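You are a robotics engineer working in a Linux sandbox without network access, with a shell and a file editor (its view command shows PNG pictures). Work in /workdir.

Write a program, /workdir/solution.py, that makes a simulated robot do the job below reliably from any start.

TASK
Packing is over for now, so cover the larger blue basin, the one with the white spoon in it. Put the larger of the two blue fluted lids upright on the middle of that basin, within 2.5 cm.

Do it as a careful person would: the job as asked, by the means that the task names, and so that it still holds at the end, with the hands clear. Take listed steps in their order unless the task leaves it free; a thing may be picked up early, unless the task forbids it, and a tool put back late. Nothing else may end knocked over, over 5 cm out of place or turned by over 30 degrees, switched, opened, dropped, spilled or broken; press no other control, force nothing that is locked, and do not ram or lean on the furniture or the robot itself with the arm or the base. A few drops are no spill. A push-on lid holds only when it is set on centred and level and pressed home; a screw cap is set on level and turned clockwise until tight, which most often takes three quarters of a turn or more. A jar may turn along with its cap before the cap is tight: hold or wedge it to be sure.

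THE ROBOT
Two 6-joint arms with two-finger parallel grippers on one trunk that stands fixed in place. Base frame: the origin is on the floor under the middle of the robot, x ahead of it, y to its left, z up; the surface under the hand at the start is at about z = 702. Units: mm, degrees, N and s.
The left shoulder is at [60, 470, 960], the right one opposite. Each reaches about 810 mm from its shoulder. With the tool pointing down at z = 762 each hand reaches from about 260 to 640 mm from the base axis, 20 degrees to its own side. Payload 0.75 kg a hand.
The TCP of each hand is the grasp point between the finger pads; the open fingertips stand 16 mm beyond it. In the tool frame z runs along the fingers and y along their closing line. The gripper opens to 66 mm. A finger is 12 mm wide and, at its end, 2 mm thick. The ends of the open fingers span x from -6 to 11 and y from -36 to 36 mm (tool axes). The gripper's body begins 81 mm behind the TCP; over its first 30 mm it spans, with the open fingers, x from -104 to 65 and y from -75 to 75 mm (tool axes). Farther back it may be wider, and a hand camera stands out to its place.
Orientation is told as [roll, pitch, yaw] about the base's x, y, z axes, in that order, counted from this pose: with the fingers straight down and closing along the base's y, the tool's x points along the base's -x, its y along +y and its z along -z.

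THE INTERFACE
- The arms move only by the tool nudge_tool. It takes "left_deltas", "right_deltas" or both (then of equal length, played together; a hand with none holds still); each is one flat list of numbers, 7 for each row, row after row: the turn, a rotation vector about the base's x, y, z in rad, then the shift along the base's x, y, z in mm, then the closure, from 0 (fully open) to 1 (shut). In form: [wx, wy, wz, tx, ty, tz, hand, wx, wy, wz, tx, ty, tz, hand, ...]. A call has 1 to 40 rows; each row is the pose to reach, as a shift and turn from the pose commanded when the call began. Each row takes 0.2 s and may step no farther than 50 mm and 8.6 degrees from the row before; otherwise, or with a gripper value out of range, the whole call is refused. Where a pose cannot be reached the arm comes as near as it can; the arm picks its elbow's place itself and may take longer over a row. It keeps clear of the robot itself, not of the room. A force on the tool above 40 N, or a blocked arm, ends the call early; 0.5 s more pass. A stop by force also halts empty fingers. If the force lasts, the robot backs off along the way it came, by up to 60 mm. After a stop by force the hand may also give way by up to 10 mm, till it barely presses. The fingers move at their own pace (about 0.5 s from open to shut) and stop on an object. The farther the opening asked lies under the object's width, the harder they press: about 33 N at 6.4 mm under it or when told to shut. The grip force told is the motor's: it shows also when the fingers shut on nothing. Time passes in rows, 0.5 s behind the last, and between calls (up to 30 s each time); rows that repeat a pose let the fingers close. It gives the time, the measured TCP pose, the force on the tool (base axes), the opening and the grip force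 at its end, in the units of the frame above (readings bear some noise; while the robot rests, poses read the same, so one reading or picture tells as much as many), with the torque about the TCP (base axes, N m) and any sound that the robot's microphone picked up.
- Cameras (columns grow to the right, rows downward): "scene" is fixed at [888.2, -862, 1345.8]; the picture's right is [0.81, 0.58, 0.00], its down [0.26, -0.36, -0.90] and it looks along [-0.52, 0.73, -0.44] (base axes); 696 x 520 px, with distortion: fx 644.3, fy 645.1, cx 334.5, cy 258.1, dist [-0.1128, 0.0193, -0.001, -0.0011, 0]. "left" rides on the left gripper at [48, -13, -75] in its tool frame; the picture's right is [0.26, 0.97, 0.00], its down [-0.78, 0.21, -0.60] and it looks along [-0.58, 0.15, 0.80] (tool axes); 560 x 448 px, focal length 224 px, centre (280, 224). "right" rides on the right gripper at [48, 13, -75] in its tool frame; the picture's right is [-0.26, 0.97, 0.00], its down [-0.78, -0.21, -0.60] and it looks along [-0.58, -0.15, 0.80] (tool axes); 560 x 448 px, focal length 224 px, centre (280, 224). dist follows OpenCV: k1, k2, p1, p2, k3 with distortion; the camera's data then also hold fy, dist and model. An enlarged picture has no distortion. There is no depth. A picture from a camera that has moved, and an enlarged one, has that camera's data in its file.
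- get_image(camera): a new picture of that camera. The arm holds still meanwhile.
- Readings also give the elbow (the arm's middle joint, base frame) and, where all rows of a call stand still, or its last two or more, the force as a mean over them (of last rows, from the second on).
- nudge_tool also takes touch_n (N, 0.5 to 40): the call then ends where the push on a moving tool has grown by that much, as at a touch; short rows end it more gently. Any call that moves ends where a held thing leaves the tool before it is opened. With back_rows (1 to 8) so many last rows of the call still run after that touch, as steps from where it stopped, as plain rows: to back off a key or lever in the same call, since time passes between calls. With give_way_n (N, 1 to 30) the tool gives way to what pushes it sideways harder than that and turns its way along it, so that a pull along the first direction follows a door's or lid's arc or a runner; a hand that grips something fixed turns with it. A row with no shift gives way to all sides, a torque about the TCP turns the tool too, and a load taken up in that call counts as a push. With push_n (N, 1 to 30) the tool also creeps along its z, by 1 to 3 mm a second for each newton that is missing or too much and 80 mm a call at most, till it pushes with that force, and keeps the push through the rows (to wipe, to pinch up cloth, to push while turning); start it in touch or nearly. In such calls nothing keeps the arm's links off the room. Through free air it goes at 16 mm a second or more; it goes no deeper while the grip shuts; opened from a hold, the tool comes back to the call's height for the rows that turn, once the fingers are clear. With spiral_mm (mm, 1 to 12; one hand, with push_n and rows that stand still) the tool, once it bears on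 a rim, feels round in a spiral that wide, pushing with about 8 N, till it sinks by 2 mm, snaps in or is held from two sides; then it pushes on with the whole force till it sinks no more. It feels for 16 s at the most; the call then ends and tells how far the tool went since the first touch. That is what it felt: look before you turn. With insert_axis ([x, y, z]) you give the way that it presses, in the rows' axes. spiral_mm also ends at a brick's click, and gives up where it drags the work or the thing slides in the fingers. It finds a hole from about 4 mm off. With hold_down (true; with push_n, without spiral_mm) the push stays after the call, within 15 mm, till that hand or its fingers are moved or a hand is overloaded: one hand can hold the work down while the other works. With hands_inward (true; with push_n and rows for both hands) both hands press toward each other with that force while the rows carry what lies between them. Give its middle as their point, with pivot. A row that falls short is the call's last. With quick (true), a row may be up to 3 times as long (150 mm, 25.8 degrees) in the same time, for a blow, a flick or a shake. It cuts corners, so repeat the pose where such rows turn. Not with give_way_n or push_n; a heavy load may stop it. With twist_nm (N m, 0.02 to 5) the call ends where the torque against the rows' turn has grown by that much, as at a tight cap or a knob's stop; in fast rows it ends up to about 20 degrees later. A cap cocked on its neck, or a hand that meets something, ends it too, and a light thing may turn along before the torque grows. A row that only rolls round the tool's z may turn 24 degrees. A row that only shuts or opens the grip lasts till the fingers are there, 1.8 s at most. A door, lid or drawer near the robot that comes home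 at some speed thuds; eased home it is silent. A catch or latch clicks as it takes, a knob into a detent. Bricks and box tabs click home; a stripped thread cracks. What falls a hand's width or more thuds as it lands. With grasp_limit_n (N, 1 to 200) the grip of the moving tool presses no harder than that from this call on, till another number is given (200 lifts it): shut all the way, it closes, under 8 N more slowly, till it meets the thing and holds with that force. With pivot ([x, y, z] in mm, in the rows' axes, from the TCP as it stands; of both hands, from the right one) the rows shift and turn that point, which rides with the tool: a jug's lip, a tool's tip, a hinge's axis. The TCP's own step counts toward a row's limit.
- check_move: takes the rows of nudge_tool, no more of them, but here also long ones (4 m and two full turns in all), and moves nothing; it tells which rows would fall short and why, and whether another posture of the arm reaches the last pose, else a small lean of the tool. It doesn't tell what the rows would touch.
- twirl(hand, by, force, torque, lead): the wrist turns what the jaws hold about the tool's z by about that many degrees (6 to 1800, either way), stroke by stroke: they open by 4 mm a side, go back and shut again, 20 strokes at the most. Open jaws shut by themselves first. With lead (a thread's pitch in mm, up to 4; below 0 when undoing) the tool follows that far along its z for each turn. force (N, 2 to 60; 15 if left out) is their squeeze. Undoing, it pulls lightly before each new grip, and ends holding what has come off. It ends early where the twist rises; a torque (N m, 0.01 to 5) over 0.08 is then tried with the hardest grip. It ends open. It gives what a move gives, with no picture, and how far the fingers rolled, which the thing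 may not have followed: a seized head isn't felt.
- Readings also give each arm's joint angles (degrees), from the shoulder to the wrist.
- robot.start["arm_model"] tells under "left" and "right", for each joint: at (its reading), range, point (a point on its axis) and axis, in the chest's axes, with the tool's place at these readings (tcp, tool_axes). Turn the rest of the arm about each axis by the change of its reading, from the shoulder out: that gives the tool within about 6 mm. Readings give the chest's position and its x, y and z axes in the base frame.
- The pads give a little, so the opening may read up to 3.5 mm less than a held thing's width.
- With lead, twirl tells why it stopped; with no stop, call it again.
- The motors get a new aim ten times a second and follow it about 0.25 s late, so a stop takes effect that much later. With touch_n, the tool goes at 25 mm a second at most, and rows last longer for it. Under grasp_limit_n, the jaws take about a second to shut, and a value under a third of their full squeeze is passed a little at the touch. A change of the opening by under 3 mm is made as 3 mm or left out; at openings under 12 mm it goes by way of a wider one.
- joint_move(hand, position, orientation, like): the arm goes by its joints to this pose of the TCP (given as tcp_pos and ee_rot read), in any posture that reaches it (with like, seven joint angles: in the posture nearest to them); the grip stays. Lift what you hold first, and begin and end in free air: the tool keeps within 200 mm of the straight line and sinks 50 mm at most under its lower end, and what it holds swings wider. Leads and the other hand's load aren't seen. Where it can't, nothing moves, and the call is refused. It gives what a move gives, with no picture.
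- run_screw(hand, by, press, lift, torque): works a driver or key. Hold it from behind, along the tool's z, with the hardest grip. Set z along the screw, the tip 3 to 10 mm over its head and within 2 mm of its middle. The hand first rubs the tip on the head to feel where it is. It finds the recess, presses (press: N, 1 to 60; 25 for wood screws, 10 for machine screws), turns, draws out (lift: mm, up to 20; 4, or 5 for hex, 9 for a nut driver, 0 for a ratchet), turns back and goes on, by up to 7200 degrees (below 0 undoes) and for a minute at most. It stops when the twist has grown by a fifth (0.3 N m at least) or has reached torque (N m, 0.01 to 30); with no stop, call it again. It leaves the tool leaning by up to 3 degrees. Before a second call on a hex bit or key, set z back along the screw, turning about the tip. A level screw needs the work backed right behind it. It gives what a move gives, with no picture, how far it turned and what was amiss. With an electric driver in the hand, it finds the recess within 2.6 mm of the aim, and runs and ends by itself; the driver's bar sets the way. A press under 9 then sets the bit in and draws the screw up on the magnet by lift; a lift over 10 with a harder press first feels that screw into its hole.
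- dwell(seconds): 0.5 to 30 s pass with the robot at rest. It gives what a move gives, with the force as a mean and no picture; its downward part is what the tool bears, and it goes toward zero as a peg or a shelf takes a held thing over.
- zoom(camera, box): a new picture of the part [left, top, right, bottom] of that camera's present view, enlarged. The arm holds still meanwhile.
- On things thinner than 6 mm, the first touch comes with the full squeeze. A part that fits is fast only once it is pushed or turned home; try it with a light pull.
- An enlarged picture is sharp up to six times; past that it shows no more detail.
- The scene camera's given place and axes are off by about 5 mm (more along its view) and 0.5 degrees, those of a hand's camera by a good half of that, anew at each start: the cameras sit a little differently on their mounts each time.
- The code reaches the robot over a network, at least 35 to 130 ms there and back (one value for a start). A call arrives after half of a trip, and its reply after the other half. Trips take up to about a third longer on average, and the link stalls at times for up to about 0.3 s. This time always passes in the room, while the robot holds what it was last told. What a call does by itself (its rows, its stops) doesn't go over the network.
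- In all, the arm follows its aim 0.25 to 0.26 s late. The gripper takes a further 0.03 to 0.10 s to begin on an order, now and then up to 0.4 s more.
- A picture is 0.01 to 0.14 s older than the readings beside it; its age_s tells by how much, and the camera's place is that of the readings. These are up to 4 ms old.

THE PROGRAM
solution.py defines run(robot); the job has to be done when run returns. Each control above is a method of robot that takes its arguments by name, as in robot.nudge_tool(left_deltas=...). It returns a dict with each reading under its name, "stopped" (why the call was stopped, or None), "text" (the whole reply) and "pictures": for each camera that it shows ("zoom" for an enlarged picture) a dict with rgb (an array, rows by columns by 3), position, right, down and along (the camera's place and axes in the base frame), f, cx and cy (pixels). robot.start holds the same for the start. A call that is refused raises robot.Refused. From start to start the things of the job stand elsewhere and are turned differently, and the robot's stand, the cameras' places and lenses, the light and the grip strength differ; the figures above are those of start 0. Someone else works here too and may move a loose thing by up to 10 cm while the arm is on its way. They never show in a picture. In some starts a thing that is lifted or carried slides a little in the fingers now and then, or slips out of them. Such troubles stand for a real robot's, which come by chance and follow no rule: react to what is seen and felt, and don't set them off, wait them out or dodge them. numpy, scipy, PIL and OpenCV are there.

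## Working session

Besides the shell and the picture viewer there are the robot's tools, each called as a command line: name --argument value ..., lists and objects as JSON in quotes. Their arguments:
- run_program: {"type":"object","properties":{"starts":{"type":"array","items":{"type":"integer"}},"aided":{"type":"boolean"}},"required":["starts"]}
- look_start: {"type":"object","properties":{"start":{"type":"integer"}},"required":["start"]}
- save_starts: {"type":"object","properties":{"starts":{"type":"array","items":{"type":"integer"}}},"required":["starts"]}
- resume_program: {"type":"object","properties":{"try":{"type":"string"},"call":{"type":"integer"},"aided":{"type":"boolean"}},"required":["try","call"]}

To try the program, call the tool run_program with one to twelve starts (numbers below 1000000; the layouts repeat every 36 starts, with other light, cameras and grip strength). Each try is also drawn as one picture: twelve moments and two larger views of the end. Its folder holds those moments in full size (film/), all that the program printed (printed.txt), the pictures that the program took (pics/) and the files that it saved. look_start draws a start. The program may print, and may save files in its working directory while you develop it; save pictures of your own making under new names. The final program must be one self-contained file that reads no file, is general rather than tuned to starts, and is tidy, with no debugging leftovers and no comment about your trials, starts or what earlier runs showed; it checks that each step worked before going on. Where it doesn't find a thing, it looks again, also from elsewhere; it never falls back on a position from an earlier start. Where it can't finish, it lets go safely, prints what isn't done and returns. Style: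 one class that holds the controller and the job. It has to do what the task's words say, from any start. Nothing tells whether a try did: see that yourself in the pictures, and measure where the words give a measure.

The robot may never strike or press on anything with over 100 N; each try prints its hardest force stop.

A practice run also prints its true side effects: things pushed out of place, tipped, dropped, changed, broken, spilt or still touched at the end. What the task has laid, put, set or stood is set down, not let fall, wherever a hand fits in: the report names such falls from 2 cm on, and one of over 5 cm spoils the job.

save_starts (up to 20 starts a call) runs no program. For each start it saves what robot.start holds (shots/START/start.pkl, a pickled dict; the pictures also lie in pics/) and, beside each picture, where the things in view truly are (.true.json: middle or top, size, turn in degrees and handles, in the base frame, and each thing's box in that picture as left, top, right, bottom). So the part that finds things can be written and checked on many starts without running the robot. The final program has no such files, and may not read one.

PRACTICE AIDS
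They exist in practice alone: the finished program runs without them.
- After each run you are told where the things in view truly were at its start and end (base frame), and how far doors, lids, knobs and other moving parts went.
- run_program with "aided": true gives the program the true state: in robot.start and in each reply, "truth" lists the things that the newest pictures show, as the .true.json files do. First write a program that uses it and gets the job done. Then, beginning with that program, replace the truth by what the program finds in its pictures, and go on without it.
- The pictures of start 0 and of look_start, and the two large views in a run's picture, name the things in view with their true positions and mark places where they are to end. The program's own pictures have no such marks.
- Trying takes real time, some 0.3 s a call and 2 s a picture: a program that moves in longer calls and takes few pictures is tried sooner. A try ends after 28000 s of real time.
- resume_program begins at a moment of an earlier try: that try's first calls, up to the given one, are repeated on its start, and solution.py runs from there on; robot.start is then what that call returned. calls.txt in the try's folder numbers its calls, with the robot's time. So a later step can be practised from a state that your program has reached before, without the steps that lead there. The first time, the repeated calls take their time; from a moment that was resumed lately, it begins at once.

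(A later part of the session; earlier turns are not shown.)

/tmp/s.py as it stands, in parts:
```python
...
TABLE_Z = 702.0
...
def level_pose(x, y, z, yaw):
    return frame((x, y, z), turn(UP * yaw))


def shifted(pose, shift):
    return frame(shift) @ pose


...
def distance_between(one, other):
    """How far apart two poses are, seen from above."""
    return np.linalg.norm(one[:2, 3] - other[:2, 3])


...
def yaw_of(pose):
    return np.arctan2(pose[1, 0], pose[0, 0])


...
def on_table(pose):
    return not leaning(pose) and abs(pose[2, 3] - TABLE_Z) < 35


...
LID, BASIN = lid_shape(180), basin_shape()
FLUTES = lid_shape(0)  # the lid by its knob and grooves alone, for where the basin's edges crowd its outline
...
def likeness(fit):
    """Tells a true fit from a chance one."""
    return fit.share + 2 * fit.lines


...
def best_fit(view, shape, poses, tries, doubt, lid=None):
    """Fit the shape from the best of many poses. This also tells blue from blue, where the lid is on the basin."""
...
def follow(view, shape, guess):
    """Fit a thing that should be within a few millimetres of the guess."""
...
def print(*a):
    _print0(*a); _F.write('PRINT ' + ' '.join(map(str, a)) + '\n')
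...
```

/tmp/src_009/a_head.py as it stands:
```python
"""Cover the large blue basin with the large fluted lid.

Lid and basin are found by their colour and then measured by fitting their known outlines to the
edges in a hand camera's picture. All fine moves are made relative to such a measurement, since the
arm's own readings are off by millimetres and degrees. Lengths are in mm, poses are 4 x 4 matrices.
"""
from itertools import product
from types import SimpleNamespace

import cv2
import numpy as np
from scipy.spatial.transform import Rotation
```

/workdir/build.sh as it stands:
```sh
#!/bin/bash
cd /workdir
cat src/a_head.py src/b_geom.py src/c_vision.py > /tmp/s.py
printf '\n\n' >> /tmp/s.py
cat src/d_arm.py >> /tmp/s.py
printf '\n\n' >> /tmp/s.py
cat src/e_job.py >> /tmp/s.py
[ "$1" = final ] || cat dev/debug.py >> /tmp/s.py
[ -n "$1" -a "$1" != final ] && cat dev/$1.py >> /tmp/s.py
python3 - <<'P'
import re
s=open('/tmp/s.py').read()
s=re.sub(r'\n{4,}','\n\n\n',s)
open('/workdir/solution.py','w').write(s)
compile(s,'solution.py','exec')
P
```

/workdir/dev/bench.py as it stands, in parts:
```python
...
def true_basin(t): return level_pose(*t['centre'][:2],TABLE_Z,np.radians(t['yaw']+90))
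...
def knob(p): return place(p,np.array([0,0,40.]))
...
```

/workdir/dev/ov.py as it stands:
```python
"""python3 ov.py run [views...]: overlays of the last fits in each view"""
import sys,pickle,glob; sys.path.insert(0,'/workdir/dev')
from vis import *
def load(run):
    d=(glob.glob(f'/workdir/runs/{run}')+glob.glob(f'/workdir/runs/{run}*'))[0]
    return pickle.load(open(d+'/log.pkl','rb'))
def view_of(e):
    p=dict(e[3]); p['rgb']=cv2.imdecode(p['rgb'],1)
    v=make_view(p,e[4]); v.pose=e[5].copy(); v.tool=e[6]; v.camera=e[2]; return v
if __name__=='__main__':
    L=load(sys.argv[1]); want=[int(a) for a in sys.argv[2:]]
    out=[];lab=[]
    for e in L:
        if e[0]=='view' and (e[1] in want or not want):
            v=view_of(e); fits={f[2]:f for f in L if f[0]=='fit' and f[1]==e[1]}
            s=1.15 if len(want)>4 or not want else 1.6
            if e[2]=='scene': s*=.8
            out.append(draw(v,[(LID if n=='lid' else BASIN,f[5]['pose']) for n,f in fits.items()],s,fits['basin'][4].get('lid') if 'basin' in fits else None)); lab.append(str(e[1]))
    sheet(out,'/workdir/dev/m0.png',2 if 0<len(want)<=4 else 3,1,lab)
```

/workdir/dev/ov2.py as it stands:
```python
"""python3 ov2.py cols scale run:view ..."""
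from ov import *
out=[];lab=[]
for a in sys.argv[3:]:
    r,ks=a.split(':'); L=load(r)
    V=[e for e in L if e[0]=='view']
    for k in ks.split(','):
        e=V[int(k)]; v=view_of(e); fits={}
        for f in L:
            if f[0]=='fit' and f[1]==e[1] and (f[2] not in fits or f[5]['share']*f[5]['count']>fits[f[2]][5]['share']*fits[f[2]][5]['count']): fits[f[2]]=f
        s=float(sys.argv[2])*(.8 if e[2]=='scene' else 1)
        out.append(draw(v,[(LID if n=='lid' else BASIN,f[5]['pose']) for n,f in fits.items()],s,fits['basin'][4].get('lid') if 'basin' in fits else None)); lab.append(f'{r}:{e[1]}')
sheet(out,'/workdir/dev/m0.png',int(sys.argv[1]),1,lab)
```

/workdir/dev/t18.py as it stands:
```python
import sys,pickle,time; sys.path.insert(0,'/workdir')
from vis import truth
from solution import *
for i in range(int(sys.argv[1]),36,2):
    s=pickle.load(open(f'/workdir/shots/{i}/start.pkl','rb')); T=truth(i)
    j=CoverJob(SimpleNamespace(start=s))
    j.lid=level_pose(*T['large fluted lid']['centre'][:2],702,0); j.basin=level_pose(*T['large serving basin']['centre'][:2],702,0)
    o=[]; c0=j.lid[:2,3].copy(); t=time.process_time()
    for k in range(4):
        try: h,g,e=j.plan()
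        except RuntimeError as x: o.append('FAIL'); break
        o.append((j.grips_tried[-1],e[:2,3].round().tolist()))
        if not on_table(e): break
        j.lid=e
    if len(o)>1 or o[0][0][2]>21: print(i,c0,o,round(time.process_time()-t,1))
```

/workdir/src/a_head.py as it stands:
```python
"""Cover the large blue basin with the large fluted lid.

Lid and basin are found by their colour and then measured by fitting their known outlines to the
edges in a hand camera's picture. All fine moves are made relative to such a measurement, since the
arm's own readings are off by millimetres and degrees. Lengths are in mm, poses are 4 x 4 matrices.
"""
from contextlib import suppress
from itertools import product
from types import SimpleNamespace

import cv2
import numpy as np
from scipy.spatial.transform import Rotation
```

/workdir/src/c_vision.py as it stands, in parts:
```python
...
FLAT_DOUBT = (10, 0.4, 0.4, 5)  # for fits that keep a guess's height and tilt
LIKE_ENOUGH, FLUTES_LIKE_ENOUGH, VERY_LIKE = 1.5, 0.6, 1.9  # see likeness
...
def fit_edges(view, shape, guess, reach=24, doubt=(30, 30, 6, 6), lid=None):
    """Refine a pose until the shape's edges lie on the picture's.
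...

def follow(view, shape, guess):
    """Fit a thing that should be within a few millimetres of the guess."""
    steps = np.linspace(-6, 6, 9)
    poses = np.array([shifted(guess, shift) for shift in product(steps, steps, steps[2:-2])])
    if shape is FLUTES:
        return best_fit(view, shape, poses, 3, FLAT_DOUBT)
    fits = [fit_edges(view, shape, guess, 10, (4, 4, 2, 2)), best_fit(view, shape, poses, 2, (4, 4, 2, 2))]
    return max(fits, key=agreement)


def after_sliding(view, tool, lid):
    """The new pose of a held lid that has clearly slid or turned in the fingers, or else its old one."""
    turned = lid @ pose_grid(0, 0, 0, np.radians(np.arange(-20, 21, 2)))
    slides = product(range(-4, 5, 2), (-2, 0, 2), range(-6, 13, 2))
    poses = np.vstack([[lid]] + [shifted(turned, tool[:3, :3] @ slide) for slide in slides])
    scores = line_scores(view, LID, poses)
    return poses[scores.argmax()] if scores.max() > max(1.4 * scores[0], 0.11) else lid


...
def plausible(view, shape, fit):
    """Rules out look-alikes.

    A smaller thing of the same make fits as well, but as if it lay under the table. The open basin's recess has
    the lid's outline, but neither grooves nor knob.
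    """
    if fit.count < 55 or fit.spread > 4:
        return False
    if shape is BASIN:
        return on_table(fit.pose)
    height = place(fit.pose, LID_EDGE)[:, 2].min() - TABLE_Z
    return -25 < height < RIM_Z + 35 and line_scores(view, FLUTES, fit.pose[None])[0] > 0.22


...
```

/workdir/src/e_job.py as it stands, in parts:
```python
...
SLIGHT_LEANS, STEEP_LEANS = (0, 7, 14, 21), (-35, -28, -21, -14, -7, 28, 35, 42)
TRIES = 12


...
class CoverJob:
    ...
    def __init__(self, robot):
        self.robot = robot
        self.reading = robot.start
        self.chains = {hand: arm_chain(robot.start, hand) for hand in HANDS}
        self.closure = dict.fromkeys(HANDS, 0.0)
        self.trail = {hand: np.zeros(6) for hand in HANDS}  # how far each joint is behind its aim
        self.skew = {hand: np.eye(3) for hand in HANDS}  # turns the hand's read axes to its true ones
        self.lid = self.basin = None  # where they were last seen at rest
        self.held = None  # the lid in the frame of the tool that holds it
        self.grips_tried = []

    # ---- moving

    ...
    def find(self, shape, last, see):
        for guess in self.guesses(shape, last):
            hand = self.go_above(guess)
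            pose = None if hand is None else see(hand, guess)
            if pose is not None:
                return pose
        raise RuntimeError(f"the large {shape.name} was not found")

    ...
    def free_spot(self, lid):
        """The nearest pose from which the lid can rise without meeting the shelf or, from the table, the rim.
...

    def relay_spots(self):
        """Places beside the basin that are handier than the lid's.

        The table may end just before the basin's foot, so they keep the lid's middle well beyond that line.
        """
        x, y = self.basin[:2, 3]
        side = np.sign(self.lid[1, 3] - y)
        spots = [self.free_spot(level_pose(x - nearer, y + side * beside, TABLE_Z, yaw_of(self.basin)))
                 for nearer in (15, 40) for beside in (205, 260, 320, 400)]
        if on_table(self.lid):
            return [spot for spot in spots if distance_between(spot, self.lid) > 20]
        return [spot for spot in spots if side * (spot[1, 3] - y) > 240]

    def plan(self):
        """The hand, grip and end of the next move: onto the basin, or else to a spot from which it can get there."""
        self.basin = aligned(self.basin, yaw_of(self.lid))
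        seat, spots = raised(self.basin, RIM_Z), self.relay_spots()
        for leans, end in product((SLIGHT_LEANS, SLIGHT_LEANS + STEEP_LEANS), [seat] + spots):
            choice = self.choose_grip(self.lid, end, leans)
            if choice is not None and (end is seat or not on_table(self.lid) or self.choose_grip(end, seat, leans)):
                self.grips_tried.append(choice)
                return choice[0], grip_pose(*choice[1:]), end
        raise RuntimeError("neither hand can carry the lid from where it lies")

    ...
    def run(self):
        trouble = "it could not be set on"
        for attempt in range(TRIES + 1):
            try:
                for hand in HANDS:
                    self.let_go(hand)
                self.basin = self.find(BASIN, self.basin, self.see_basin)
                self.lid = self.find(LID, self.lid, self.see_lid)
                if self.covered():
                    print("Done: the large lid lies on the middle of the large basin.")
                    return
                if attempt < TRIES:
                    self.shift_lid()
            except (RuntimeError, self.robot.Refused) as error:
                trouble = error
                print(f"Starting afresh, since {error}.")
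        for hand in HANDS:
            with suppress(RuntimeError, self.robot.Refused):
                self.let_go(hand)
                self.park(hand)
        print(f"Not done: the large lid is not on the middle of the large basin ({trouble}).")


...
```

```bash
cd /workdir && for s in 35 4 0; do echo == $s; grep -n -B7 '^PRINT Start' runs/013_start$s/trace.txt | grep -v glide | cut -c1-170; grep -E '^(PLAN|TRUE)' runs/013_start$s/trace.txt | cut -c1-150; done
```

```text
== 35
37-look v9 left t 30.2
38-  fit v9 lid [393.1 237.5 703.3] yaw 3.1 tilt [1.  0.5] d 5.0 sh 0.92 n 44 sp 0.4 in 0.66 ls 0.60
39-  fit v9 lid [393.1 237.5 703.3] yaw 3.1 tilt [1.  0.5] d 1.3 sh 0.94 n 44 sp 0.4 in 0.63 ls 0.60
40-  fit v9 lid [399.6 229.2 698.2] yaw 3.3 tilt [1.4 0.3] d 4.2 sh 0.77 n 41 sp 0.7 in 0.43 ls 0.51
42-TRUE f:[387.0, 175.0, 726.0] y-90.0 t0 s:[440.0, -177.0, 743.0] y-90.0 t0
43-look v10 left t 33.0
44:PRINT Starting afresh, since the lid is no longer where it was.
--
184-look v28 right t 148.6
185-  fit v28 lid [419.5  13.7 703.9] yaw 4.9 tilt [-1.   0.3] d 6.7 sh 0.83 n 43 sp 0.6 in 0.49 ls 0.45
186-  fit v28 lid [418.5  15.3 700.9] yaw 4.6 tilt [ 1.  -0.4] d 4.0 sh 0.86 n 44 sp 0.7 in 0.33 ls 0.43
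187-  fit v28 lid [426.7  14.7 704.5] yaw 5.0 tilt [0.2 0.7] d 4.0 sh 0.68 n 38 sp 0.7 in 0.30 ls 0.36
189-look v29 right t 151.5
190:PRINT Starting afresh, since the lid is no longer where it was.
--
237-  fit v35 lid [414.7  43.2 689.6] yaw 2.2 tilt [-1.4 -4.3] d 25.6 sh 0.92 n 92 sp 0.8 in 0.52 ls 0.54
238-< see_lid [396.   49.5 689.4] yaw 2.2 tilt [-0. -0.] op 66.0 66.0
239-> close_in ['right', 'lid', '', '', '']
241-look v36 right t 196.4
242-  fit v36 lid [406.1  50.6 690.8] yaw 2.0 tilt [-0.3 -1.7] d 10.2 sh 0.61 n 37 sp 0.6 in 0.40 ls 0.28
243-  fit v36 lid [406.8  40.1 692.7] yaw 1.4 tilt [0.7 1. ] d 5.8 sh 0.63 n 36 sp 0.5 in 0.29 ls 0.55
244:PRINT Starting afresh, since the lid is no longer where it was.
--
294-look v43 right t 239.2
295-  fit v43 lid [417.5  16.6 702.6] yaw 4.5 tilt [-0.6 -0.8] d 7.8 sh 0.84 n 47 sp 0.7 in 0.41 ls 0.47
296-  fit v43 lid [417.1  16.5 702.8] yaw 4.5 tilt [-0.6 -1. ] d 2.9 sh 0.86 n 48 sp 0.7 in 0.42 ls 0.47
297-  fit v43 lid [427.3  17.3 703.9] yaw 4.8 tilt [-0.1  0.1] d 3.9 sh 0.72 n 43 sp 0.9 in 0.34 ls 0.37
299-look v44 right t 242.1
300-  fit v44 lid [416.1  19.3 705.8] yaw 3.4 tilt [-1.4 -2. ] d 3.4 sh 0.51 n 23 sp 0.4 in 0.33 ls 0.38
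301:PRINT Starting afresh, since the lid is no longer where it was.
TRUE f:[390.0, 229.0, 726.0] y-90.0 t0 s:[440.0, -177.0, 743.0] y-90.0 t0
PLAN left yaw -60 lean 35 end [423.6  30.2 702. ] yaw 2.0 tilt [0. 0.]
TRUE f:[387.0, 175.0, 726.0] y-90.0 t0 s:[440.0, -177.0, 743.0] y-90.0 t0
PLAN left yaw -60 lean 35 end [423.  30. 702.] yaw 1.9 tilt [0. 0.]
TRUE f:[419.0, 21.0, 726.0] y-91.0 t0 s:[440.0, -177.0, 743.0] y-90.0 t0
PLAN right yaw 60 lean 35 end [ 437.9 -175.1  782.5] yaw 1.9 tilt [-0.  0.]
PLAN right yaw 60 lean 35 end [ 438.5 -175.   782.1] yaw 2.0 tilt [-0. -0.]
PLAN right yaw 60 lean 35 end [ 438.1 -174.6  782.2] yaw 1.8 tilt [0. 0.]
PLAN right yaw 60 lean 42 end [ 438.4 -174.6  782.1] yaw 2.0 tilt [-0. -0.]
TRUE f:[428.0, -178.0, 807.0] y-90.0 t2 s:[440.0, -177.0, 743.0] y-90.0 t0
== 4
55-  fit v11 lid [372.6 198.4 693.3] yaw 2.9 tilt [4.9 0.2] d 6.8 sh 1.00 n 52 sp 0.7 in 0.63 ls 0.59
56-  fit v11 lid [372.5 198.4 693.4] yaw 2.9 tilt [5.  0.2] d 14.1 sh 1.00 n 52 sp 0.7 in 0.64 ls 0.59
57-  fit v11 lid [376.7 196.2 690.1] yaw 3.4 tilt [ 3.5 -0.7] d 20.6 sh 0.78 n 42 sp 1.7 in 0.68 ls 0.57
58-  fit v11 lid [372.5 198.4 693.4] yaw 2.9 tilt [5.  0.2] d 6.3 sh 0.98 n 51 sp 0.7 in 0.64 ls 0.59
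59-  fit v11 lid [372.7 198.4 693.3] yaw 2.7 tilt [4.6 0.1] d 12.1 sh 0.98 n 51 sp 0.7 in 0.64 ls 0.59
60-  fit v11 lid [372.6 198.3 693.3] yaw 2.8 tilt [4.7 0.1] d 12.1 sh 1.00 n 52 sp 0.7 in 0.64 ls 0.59
61-< see_lid None op 66.0 66.0
62:PRINT Starting afresh, since things are no longer where they were.
--
109-  fit v17 lid [372.6 198.4 693. ] yaw 3.1 tilt [5.  0.2] d 5.9 sh 1.00 n 51 sp 0.7 in 0.66 ls 0.59
110-  fit v17 lid [374.6 197.1 691.1] yaw 3.6 tilt [ 4.5 -0.4] d 22.2 sh 0.77 n 41 sp 1.6 in 0.65 ls 0.59
111-  fit v17 lid [372.5 198.5 693. ] yaw 3.1 tilt [5.1 0.3] d 15.2 sh 1.00 n 51 sp 0.7 in 0.66 ls 0.59
112-  fit v17 lid [372.6 198.5 693. ] yaw 3.1 tilt [5.1 0.3] d 5.8 sh 1.00 n 51 sp 0.7 in 0.65 ls 0.59
113-  fit v17 lid [372.6 198.4 693. ] yaw 3.0 tilt [4.9 0.2] d 12.5 sh 1.00 n 51 sp 0.7 in 0.66 ls 0.59
114-  fit v17 lid [372.6 198.4 693. ] yaw 3.0 tilt [4.9 0.2] d 12.5 sh 1.00 n 51 sp 0.7 in 0.66 ls 0.59
115-< see_lid None op 66.0 66.0
116:PRINT Starting afresh, since things are no longer where they were.
--
164-  fit v23 lid [372.5 198.8 693.3] yaw 3.1 tilt [5.1 0.2] d 6.5 sh 1.00 n 51 sp 0.7 in 0.63 ls 0.59
165-  fit v23 lid [377.6 195.4 688.7] yaw 4.5 tilt [ 4.4 -0.9] d 18.4 sh 0.56 n 30 sp 2.7 in 0.63 ls 0.59
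166-  fit v23 lid [372.5 198.8 693.3] yaw 3.1 tilt [5.1 0.2] d 14.7 sh 1.00 n 51 sp 0.7 in 0.63 ls 0.59
167-  fit v23 lid [372.5 198.8 693.2] yaw 3.1 tilt [5.1 0.2] d 6.2 sh 1.00 n 51 sp 0.7 in 0.63 ls 0.59
168-  fit v23 lid [372.6 198.8 693.3] yaw 3.0 tilt [5.  0.2] d 12.0 sh 1.00 n 51 sp 0.7 in 0.64 ls 0.59
169-  fit v23 lid [372.6 198.8 693.3] yaw 3.0 tilt [5.  0.2] d 12.0 sh 1.00 n 51 sp 0.7 in 0.63 ls 0.59
170-< see_lid None op 66.0 66.0
171:PRINT Starting afresh, since things are no longer where they were.
--
221-look v30 right t 175.0
222-  fit v30 lid [365.  165.9 704.3] yaw -0.2 tilt [-0.2  0.3] d 1.9 sh 0.98 n 48 sp 0.4 in 0.62 ls 0.64
223-  fit v30 lid [365.  165.9 704.3] yaw -0.2 tilt [-0.2  0.3] d 2.0 sh 0.98 n 48 sp 0.4 in 0.62 ls 0.64
224-  fit v30 lid [365.  165.9 704.3] yaw -0.3 tilt [-0.3  0.3] d 8.1 sh 0.98 n 48 sp 0.4 in 0.62 ls 0.64
226-TRUE f:[377.0, 258.0, 726.0] y-93.0 t0 s:[440.0, -153.0, 743.0] y-90.0 t0
227-look v31 right t 177.8
228:PRINT Starting afresh, since the lid is no longer where it was.
--
280-  fit v37 lid [376.8 296.7 686.6] yaw -0.0 tilt [5.8 0.6] d 5.3 sh 0.98 n 42 sp 0.9 in 0.69 ls 0.59
281-  fit v37 lid [377.4 296.3 686. ] yaw 0.0 tilt [5.3 0.4] d 24.0 sh 0.93 n 40 sp 1.0 in 0.66 ls 0.59
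282-  fit v37 lid [376.7 296.8 686.7] yaw -0.0 tilt [5.9 0.7] d 15.1 sh 0.98 n 42 sp 0.9 in 0.69 ls 0.59
283-  fit v37 lid [376.8 296.7 686.6] yaw -0.0 tilt [5.7 0.6] d 9.1 sh 0.98 n 42 sp 0.9 in 0.69 ls 0.59
284-  fit v37 lid [376.9 296.7 686.5] yaw -0.1 tilt [5.5 0.5] d 21.0 sh 0.95 n 41 sp 0.9 in 0.67 ls 0.59
285-  fit v37 lid [377.  296.6 686.4] yaw -0.1 tilt [5.5 0.5] d 21.0 sh 0.98 n 42 sp 1.0 in 0.69 ls 0.59
286-< see_lid None op 66.0 66.0
287:PRINT Starting afresh, since things are no longer where they were.
--
364-< check_hold None op 21.6 66.0
365-> feel_down ['left', '', 20]
367-      creep [411.6  60.  761.2] F [0.0, 0.9, 8.6]
368-      creep [411.8  59.8 761.1] F [-2.4, 3.9, 10.8]
369-      creep [412.4  59.2 760.9] F [-1.5, 4.2, 12.2]
371:PRINT Starting afresh, since the left arm was stopped: stopped in row 3 (left hand): the held thing left the tool; the commanded pose is now the measured one.
TRUE f:[369.0, 165.0, 726.0] y-90.0 t0 s:[440.0, -153.0, 743.0] y-90.0 t0
PLAN left yaw -60 lean 42 end [ 435.8 -153.9  789.5] yaw 0.6 tilt [ 0. -0.]
PLAN left yaw -60 lean 42 end [ 434.9 -153.7  789.1] yaw 0.5 tilt [-0. -0.]
PLAN left yaw -60 lean 42 end [ 435.  -153.8  789.2] yaw 0.5 tilt [ 0. -0.]
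PLAN right yaw 60 lean 42 end [ 435.1 -153.9  789.5] yaw 0.5 tilt [0. 0.]
TRUE f:[377.0, 258.0, 726.0] y-93.0 t0 s:[440.0, -153.0, 743.0] y-90.0 t0
PLAN left yaw -60 lean 42 end [ 435.7 -154.1  789.6] yaw 0.6 tilt [ 0. -0.]
PLAN left yaw -60 lean 35 end [419.9  50.9 702. ] yaw 0.5 tilt [0. 0.]
TRUE f:[425.0, 35.0, 726.0] y-93.0 t0 s:[440.0, -153.0, 743.0] y-90.0 t0
PLAN left yaw -60 lean 42 end [ 435.2 -153.5  789.3] yaw 0.5 tilt [-0.  0.]
TRUE f:[438.0, -146.0, 809.0] y-93.0 t3 s:[440.0, -153.0, 743.0] y-90.0 t0
== 0
60-> close_in ['left', 'lid', '', '', '']
62-look v12 left t 51.1
63-  fit v12 lid [327.8 133.6 694.5] yaw -1.6 tilt [ 0.7 -1.3] d 5.5 sh 0.59 n 29 sp 0.6 in 0.42 ls 0.46
65-look v13 left t 53.8
66-  fit v13 lid [325.8 133.1 692.4] yaw -1.4 tilt [-1.6 -0.4] d 3.0 sh 0.51 n 21 sp 0.5 in 0.33 ls 0.47
67:PRINT Starting afresh, since the lid is no longer where it was.
--
114-look v19 left t 98.3
115-  fit v19 lid [331.6 135.  698.1] yaw -0.7 tilt [ 1.7 -1.2] d 10.1 sh 1.00 n 99 sp 0.7 in 0.48 ls 0.61
116-< see_lid [326.8 127.9 700.3] yaw -0.7 tilt [ 0. -0.] op 66.0 66.0
117-> close_in ['left', 'lid', '', '', '']
119-look v20 left t 102.1
120-  fit v20 lid [324.2 136.4 692. ] yaw -1.6 tilt [ 1.2 -0.7] d 6.2 sh 0.53 n 25 sp 0.7 in 0.45 ls 0.44
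121:PRINT Starting afresh, since the lid is no longer where it was.
--
168-look v26 left t 145.4
169-  fit v26 lid [332.4 135.9 698.5] yaw -0.8 tilt [ 1.8 -1. ] d 11.0 sh 1.00 n 98 sp 0.7 in 0.55 ls 0.61
170-< see_lid [328.5 128.5 701.1] yaw -0.8 tilt [ 0. -0.] op 66.0 66.0
171-> close_in ['left', 'lid', '', '', '']
173-look v27 left t 149.0
174-  fit v27 lid [325.1 136.3 692.4] yaw -1.6 tilt [ 1.2 -0.9] d 6.0 sh 0.56 n 27 sp 0.7 in 0.41 ls 0.45
175:PRINT Starting afresh, since the lid is no longer where it was.
TRUE f:[329.0, 133.0, 726.0] y-90.0 t0 s:[390.0, -127.0, 743.0] y-90.0 t0
PLAN left yaw -60 lean 35 end [ 390.1 -127.8  789.2] yaw -0.5 tilt [-0. -0.]
PLAN left yaw -60 lean 35 end [ 389.5 -128.7  789.7] yaw -0.5 tilt [ 0. -0.]
PLAN left yaw -60 lean 35 end [ 390.  -129.1  789.7] yaw -0.5 tilt [0. 0.]
PLAN right yaw 60 lean 35 end [ 389.6 -129.   789.5] yaw -0.4 tilt [-0. -0.]
TRUE f:[389.0, -125.0, 802.0] y-91.0 t0 s:[390.0, -127.0, 743.0] y-90.0 t0
```

```bash
cd /workdir/dev && python3 ov2.py 3 1.15 013_start0:11,12,13 013_start35:28,29,36 013_start4:11,30,37
```

```text
(no output)
```

View /workdir/dev/m0.png

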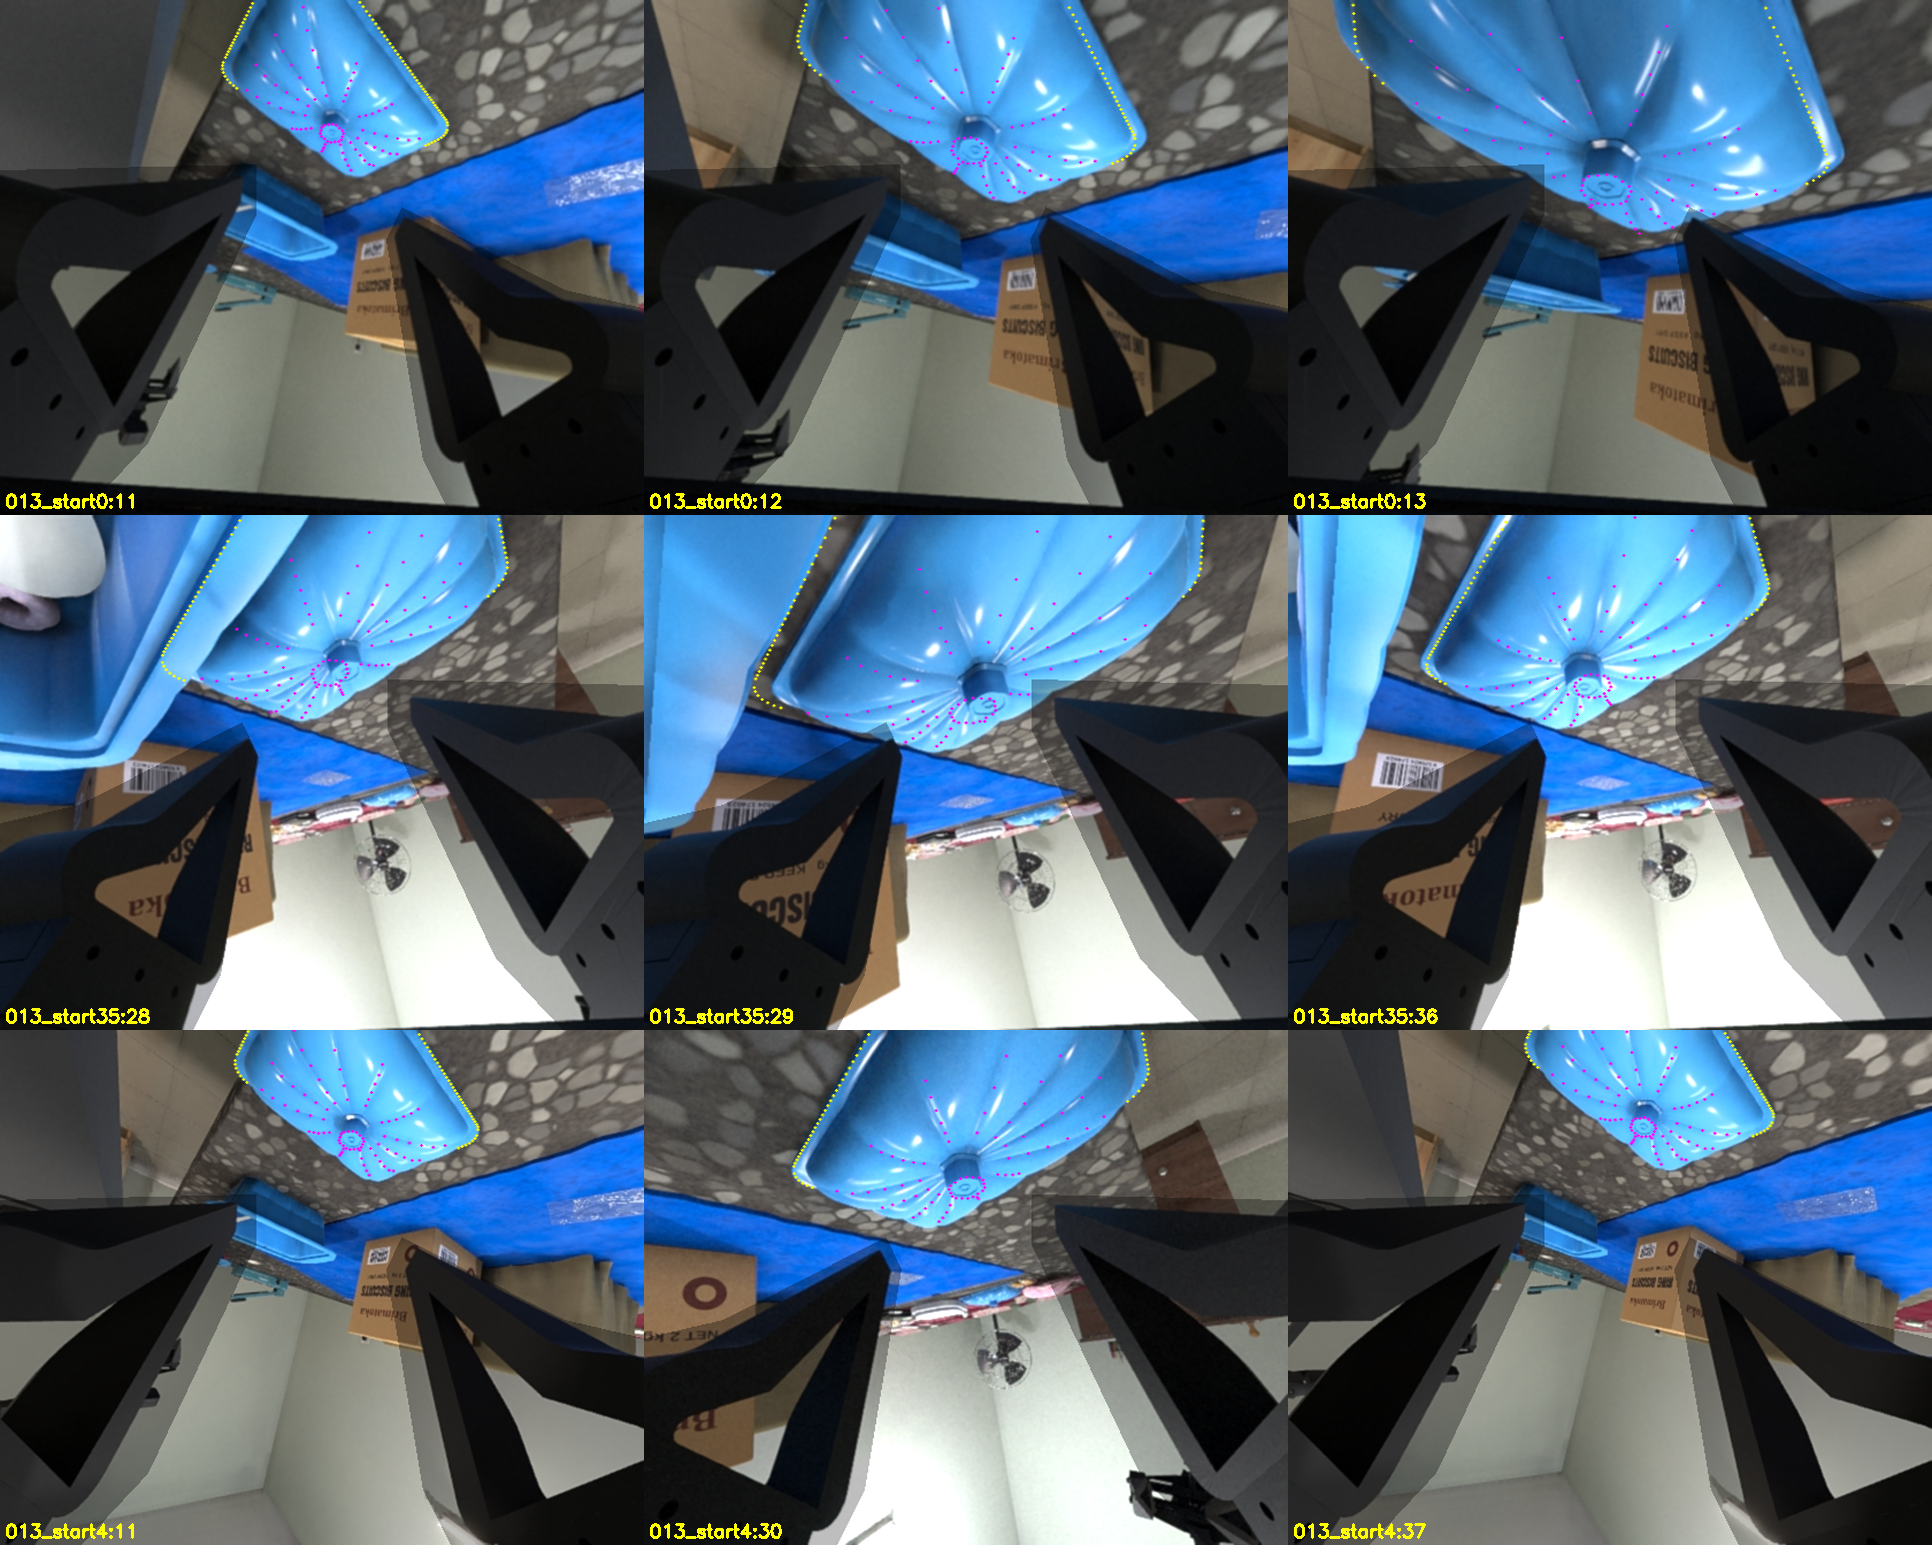

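```bash
cd /workdir/dev && cat > b7.py <<'P'
"""collect close-in views of the lid (leans >= 12 deg) and a reference fit from a wide search"""
from bench import *
runs=sorted(os.path.basename(d) for d in glob.glob('/workdir/runs/0*') if int(os.path.basename(d)[:3])>=9 and os.path.exists(d+'/log.pkl'))
out=[]
for r in runs[int(sys.argv[1])::2]:
    L=load(r); V={e[1]:e for e in L if e[0]=='view'}; txt=open(f'/workdir/runs/{r}/trace.txt').read()
    for blk in re.findall(r"> close_in \['\w+', 'lid'.*?\n(?:< close_in|PRINT)",txt,re.S):
        for k in map(int,re.findall(r'look v(\d+)',blk)):
            f=[f for f in L if f[0]=='fit' and f[1]==k][0]
            if f[4]['flutes']: continue
            e=V[k]; lean=np.degrees(np.arccos(-e[6][2,2]))
            if lean<11: continue
            v=view_of(e); g=f[3]; st=np.arange(-20,21,2.)
            poses=np.array([shifted(g,s) for s in product(st,st,st[4:-4])])
            ref=best_fit(v,LID,poses,10,(6,6,3,3))
            b=[x for x in L if x[0]=='view' and x[1]<=k and 'large serving basin' in x[7]][-1][7]['large serving basin']
            out.append(dict(run=r,k=k,e=e,guess=g,ref=ref,lean=lean,basin=true_basin(b)))
pickle.dump(out,open(f'b7_{sys.argv[1]}.pkl','wb'))
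P
time (python3 b7.py 0 & python3 b7.py 1; wait); cat > b8.py <<'P'
from bench import *
I=sum((pickle.load(open(f'b7_{k}.pkl','rb')) for k in (0,1)),[])
print(len(I))
for it in I:
    v=view_of(it['e']); f=follow(v,LID,it['guess']); r=it['ref']
    e=np.linalg.norm(knob(f.pose)-knob(r.pose))
    if e>2 or likeness(f)<1.8: print(it['run'],it['k'],'lean %.0f err %.1f like %.2f in %.2f | ref like %.2f in %.2f n %d'%(it['lean'],e,likeness(f),f.inner,likeness(r),r.inner,r.count),knob(r.pose)-knob(it['guess']))
P
python3 b8.py
```

```text
92
010_start11 22 lean 25 err 3.7 like 1.86 in 0.41 | ref like 1.84 in 0.50 n 33 [ 2.7 -1.1 -2.2]
010_start25 53 lean 53 err 5.8 like 2.19 in 0.54 | ref like 1.53 in 0.44 n 31 [-4.1  1.6  4.2]
010_start25 61 lean 48 err 7.1 like 2.08 in 0.53 | ref like 1.46 in 0.42 n 31 [-4.8  2.1  5.2]
010_start25 125 lean 14 err 7.0 like 2.14 in 0.68 | ref like 1.95 in 0.36 n 103 [-4.8  4.5 -3.9]
010_start4 110 lean 36 err 7.9 like 1.94 in 0.46 | ref like 2.12 in 0.44 n 113 [-4.9 -7.  -3.8]
010_start4 111 lean 35 err 3.7 like 2.23 in 0.64 | ref like 1.92 in 0.36 n 57 [-7.7 -4.  -0.8]
010_start4 125 lean 21 err 2.9 like 2.26 in 0.69 | ref like 2.05 in 0.59 n 73 [-2.6 -0.9 -0.2]
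010_start4 127 lean 21 err 16.0 like 2.12 in 0.69 | ref like 1.30 in 0.42 n 32 [12.9 -2.6 -8.8]
010_start4 136 lean 21 err 8.8 like 2.26 in 0.68 | ref like 1.98 in 0.56 n 71 [ 5.1  2.3 -5.9]
010_start4 162 lean 21 err 5.4 like 2.06 in 0.69 | ref like 1.64 in 0.61 n 26 [ 2.7  2.5 -3.8]
011_start1 13 lean 14 err 27.3 like 0.27 in 0.08 | ref like 0.27 in 0.14 n 15 [-20.2   9.  -11.2]
013_start0 12 lean 35 err 6.0 like 1.51 in 0.42 | ref like 2.25 in 0.67 n 48 [-1.1 12.1 -6.4]
013_start0 13 lean 35 err 6.1 like 1.46 in 0.33 | ref like 2.24 in 0.56 n 36 [-5.4  5.6 -0.4]
013_start0 20 lean 35 err 6.0 like 1.42 in 0.45 | ref like 2.21 in 0.60 n 46 [-1.6 13.2 -6.4]
013_start0 27 lean 35 err 5.9 like 1.46 in 0.41 | ref like 2.16 in 0.63 n 44 [-2.5 12.3 -6.9]
013_start35 10 lean 35 err 13.2 like 0.51 in 0.40 | ref like 0.60 in 0.37 n 14 [ -0.8 -20.    3.9]
013_start35 28 lean 35 err 5.7 like 1.72 in 0.49 | ref like 1.73 in 0.35 n 46 [-4.2 -0.4 11.4]
013_start35 29 lean 35 err 15.5 like 1.29 in 0.52 | ref like 1.56 in 0.40 n 43 [  9.2  17.1 -10.6]
013_start35 36 lean 35 err 16.7 like 1.17 in 0.40 | ref like 2.36 in 0.56 n 56 [ 13.6 -14.3   5. ]
013_start35 44 lean 35 err 15.0 like 1.28 in 0.39 | ref like 2.12 in 0.50 n 39 [-0.4 14.7 -7.3]
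013_start35 51 lean 42 err 6.6 like 1.72 in 0.37 | ref like 2.37 in 0.56 n 50 [  8.7 -13.4   0.7]
013_start35 52 lean 42 err 13.3 like 1.61 in 0.38 | ref like 2.11 in 0.42 n 36 [10.8 -8.6 -1.6]
013_start35 53 lean 42 err 8.8 like 1.55 in 0.44 | ref like 1.45 in 0.45 n 24 [  9.3 -11.    4.2]
013_start4 31 lean 42 err 14.1 like 0.42 in 0.27 | ref like 0.63 in 0.40 n 16 [11.3  6.1 12.8]
010_start14 42 lean 54 err 8.3 like 2.14 in 0.74 | ref like 2.07 in 0.45 n 108 [ -5.6 -11.6  -2.9]
010_start14 51 lean 43 err 8.7 like 2.24 in 0.67 | ref like 1.74 in 0.50 n 35 [-12.8   0.8   6.2]
010_start14 52 lean 42 err 5.6 like 2.12 in 0.61 | ref like 1.75 in 0.53 n 32 [ 0.9 -4.5  0. ]
010_start31 41 lean 20 err 7.2 like 2.01 in 0.72 | ref like 1.93 in 0.48 n 78 [ 4.9 -2.4 -6. ]
010_start7 10 lean 21 err 10.8 like 0.04 in 0.12 | ref like 0.18 in 0.21 n 6 [-3.6  3.6 10.7]
real	0m40.523s
user	0m55.300s
sys	0m3.710s
```

```bash
cd /workdir && python3 - <<'P'
s=open('src/c_vision.py').read()
a=s.index("def follow("); b=s.index("def after_sliding(")
s=s[:a]+'''def shifts_of(pose, reach, step):
    steps = np.arange(-reach, reach + 0.1, step)
    return np.array([shifted(pose, shift) for shift in product(steps, steps, steps[np.abs(steps) < 0.6 * reach])])


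def follow(view, shape, guess):
    """Fit a thing that should be within some millimetres of the guess."""
    if shape is FLUTES:
        return best_fit(view, shape, shifts_of(guess, 6, 1.5), 3, FLAT_DOUBT)
    fit = max(fit_edges(view, shape, guess, 10, (4, 4, 2, 2)),
              best_fit(view, shape, shifts_of(guess, 6, 1.5), 2, (4, 4, 2, 2)), key=agreement)
    if likeness(fit) < VERY_LIKE:
        wider = best_fit(view, shape, shifts_of(guess, 20, 2), 10, (6, 6, 3, 3))
        if likeness(wider) > VERY_LIKE:
            return wider
    return fit


'''+s[b:]
s=s.replace('''    if fit.count < 55 or fit.spread > 4:
''','''    if fit.count < (55 if shape is BASIN else 40) or fit.spread > 4:
''')
open('src/c_vision.py','w').write(s)
s=open('src/e_job.py').read()
a=s.index("    def relay_spots("); b=s.index("    def plan(")
s=s[:a]+'''    def relay_spots(self):
        """Places beside the basin from which the lid may be easier to reach.

        The table may end just before the basin's foot, so the lid's middle stays well beyond that line, and comes
        near to it only if it already lies so.
        """
        x, y = self.basin[:2, 3]
        side = np.sign(self.lid[1, 3] - y)
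        in_line = np.clip(self.lid[0, 3], x - 70, x - 15) if on_table(self.lid) else x - 15
        spots = [self.free_spot(level_pose(out, y + side * beside, TABLE_Z, yaw_of(self.basin)))
                 for out in (in_line, x - 40) for beside in (205, 260, 320, 400)]
        if on_table(self.lid):
            return [spot for spot in spots if distance_between(spot, self.lid) > 20]
        return [spot for spot in spots if side * (spot[1, 3] - y) > 240]

'''+s[b:]
open('src/e_job.py','w').write(s)
P
./build.sh final; cd dev; python3 b8.py | grep -c . ; python3 b8.py | grep 013_;  (python3 t18.py 0 & python3 t18.py 1; wait); (python3 t13.py 0 & python3 t13.py 1 ; wait)
```

```text
22
013_start35 10 lean 35 err 13.2 like 0.51 in 0.40 | ref like 0.60 in 0.37 n 14 [ -0.8 -20.    3.9]
013_start35 28 lean 35 err 5.7 like 1.72 in 0.49 | ref like 1.73 in 0.35 n 46 [-4.2 -0.4 11.4]
013_start35 29 lean 35 err 14.3 like 2.33 in 0.45 | ref like 1.56 in 0.40 n 43 [  9.2  17.1 -10.6]
013_start35 53 lean 42 err 8.8 like 1.55 in 0.44 | ref like 1.45 in 0.45 n 24 [  9.3 -11.    4.2]
013_start4 31 lean 42 err 14.1 like 0.42 in 0.27 | ref like 0.63 in 0.40 n 16 [11.3  6.1 12.8]
3 [336. 272.] [(('left', 300, 0), [325.0, 48.0]), (('right', 60, 7), [340.0, -157.0])] 0.6
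5 [306. 196.] [(('left', 300, 0), [320.0, 42.0]), (('right', 60, 7), [390.0, -163.0])] 0.5
13 [373. 171.] [(('left', 300, 0), [373.0, 85.0]), (('right', 60, 21), [408.0, -120.0])] 0.6
19 [347. 277.] [(('left', 300, 0), [347.0, 68.0]), (('right', 60, 14), [390.0, -137.0])] 0.6
35 [390. 229.] [(('left', 300, 0), [390.0, 28.0]), (('right', 60, 14), [440.0, -177.0])] 0.6
0 [329. 133.] [(('left', 300, 0), [329.0, 78.0]), (('right', 60, 14), [390.0, -127.0])] 0.6
4 [369. 165.] [(('left', 300, 0), [370.0, 52.0]), (('right', 60, 14), [440.0, -153.0])] 0.6
10 [320. 140.] [(('left', 300, 0), [320.0, 63.0]), (('right', 60, 7), [390.0, -142.0])] 0.6
26 [370. 234.] [(('left', 300, 28), [440.0, -89.0])] 1.5
28 [453. 306.] [(('left', 300, 0), [386.0, 85.0]), (('right', 60, 21), [426.0, -120.0])] 1.0
118 0 {1: 65, 2: 53} [((0, -14), 4), ((0, 0), 3), ((0, 21), 1), ((60, 0), 4), ((60, 7), 33), ((60, 14), 21), ((60, 21), 11), ((120, 7), 1), ((120, 14), 2), ((120, 21), 1), ((120, 28), 1), ((240, 0), 1), ((240, 7), 7), ((240, 14), 2), ((240, 21), 1), ((240, 28), 1), ((300, 0), 40), ((300, 7), 11), ((300, 14), 16), ((300, 21), 10)]
115 0 {2: 39, 1: 76} [((0, -14), 2), ((0, 0), 2), ((0, 14), 1), ((60, 0), 3), ((60, 7), 15), ((60, 14), 23), ((60, 21), 15), ((120, 7), 4), ((120, 14), 1), ((120, 21), 1), ((120, 35), 1), ((240, 7), 6), ((240, 14), 1), ((240, 21), 2), ((240, 28), 1), ((300, -14), 1), ((300, 0), 29), ((300, 7), 12), ((300, 14), 12), ((300, 21), 12), ((300, 28), 4), ((300, 35), 5), ((300, 42), 1)]
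```

```bash
cd /workdir && python3 - <<'P'
s=open('src/e_job.py').read()
s=s.replace("        self.grips_tried = []\n","        self.grips_tried = []\n        self.vain_searches = 0\n")
s=s.replace("""        raise RuntimeError(f"the large {shape.name} was not found")""","""        self.vain_searches += 1
        raise RuntimeError(f"the large {shape.name} was not found")""")
s=s.replace("""                trouble = error
                print(f"Starting afresh, since {error}.")
""","""                trouble = error
                if attempt == TRIES or self.vain_searches == SEARCHES:
                    break
                print(f"Starting afresh, since {error}.")
""")
s=s.replace("TRIES = 12\n","TRIES, SEARCHES = 12, 3\n")
open('src/e_job.py','w').write(s)
P
./build.sh final; tail -32 solution.py
```

```text
                        self.feel_down(hand, self.tool(hand), 150)
            self.release(hand)
        elif self.closure[hand] or self.opening(hand) < 55:
            self.set_fingers(hand, 0.0)

    def run(self):
        trouble = "it could not be set on"
        for attempt in range(TRIES + 1):
            try:
                for hand in HANDS:
                    self.let_go(hand)
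                self.basin = self.find(BASIN, self.basin, self.see_basin)
                self.lid = self.find(LID, self.lid, self.see_lid)
                if self.covered():
                    print("Done: the large lid lies on the middle of the large basin.")
                    return
                if attempt < TRIES:
                    self.shift_lid()
            except (RuntimeError, self.robot.Refused) as error:
                trouble = error
                if attempt == TRIES or self.vain_searches == SEARCHES:
                    break
                print(f"Starting afresh, since {error}.")
        for hand in HANDS:
            with suppress(RuntimeError, self.robot.Refused):
                self.let_go(hand)
                self.park(hand)
        print(f"Not done: the large lid is not on the middle of the large basin ({trouble}).")


def run(robot):
    CoverJob(robot).run()
```

resume_program --try "012_start388" --call 55

```text
start 388: the program ran to its end; ended at 422 s after 115 calls; force stops 0; side effects: basin lid on the floor; basin lid was dropped, not set down; picture: runs/014_start388/film.png
truly, at the start (base frame, mm): large fluted lid middle [453.0, 306.0, 726.0], turned -90.0 degrees; large serving basin middle [426.0, -120.0, 743.0], turned -90.0 degrees; icing crumb middle [362.0, -70.0, 708.0], turned -92.0 degrees; icing crumb middle [378.0, -70.0, 708.0], turned -93.0 degrees; broken biscuit middle [374.0, -88.0, 709.0], turned -92.0 degrees; icing crumb middle [371.0, -115.0, 707.0], turned -92.0 degrees; serving spoon middle [399.0, -129.0, 747.0], turned 39.0 degrees; ring biscuit middle [503.0, -87.0, 712.0], turned -92.0 degrees; ring biscuit middle [502.0, -126.0, 711.0], turned -92.0 degrees
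truly, at the end (base frame, mm): large fluted lid middle [75.0, 423.0, 24.0], turned 136.0 degrees; large serving basin middle [426.0, -120.0, 743.0], turned -90.0 degrees
truly, parts that move: kitchen cleaner bottle trigger turns from 0 (shut) to 20 (open) degrees: -0 at the start, -0 to -0 on the way, -0 at the end
Starting afresh, since the large lid was not found.
Starting afresh, since the large lid was not found.
Not done: the large lid is not on the middle of the large basin (the large lid was not found).
```

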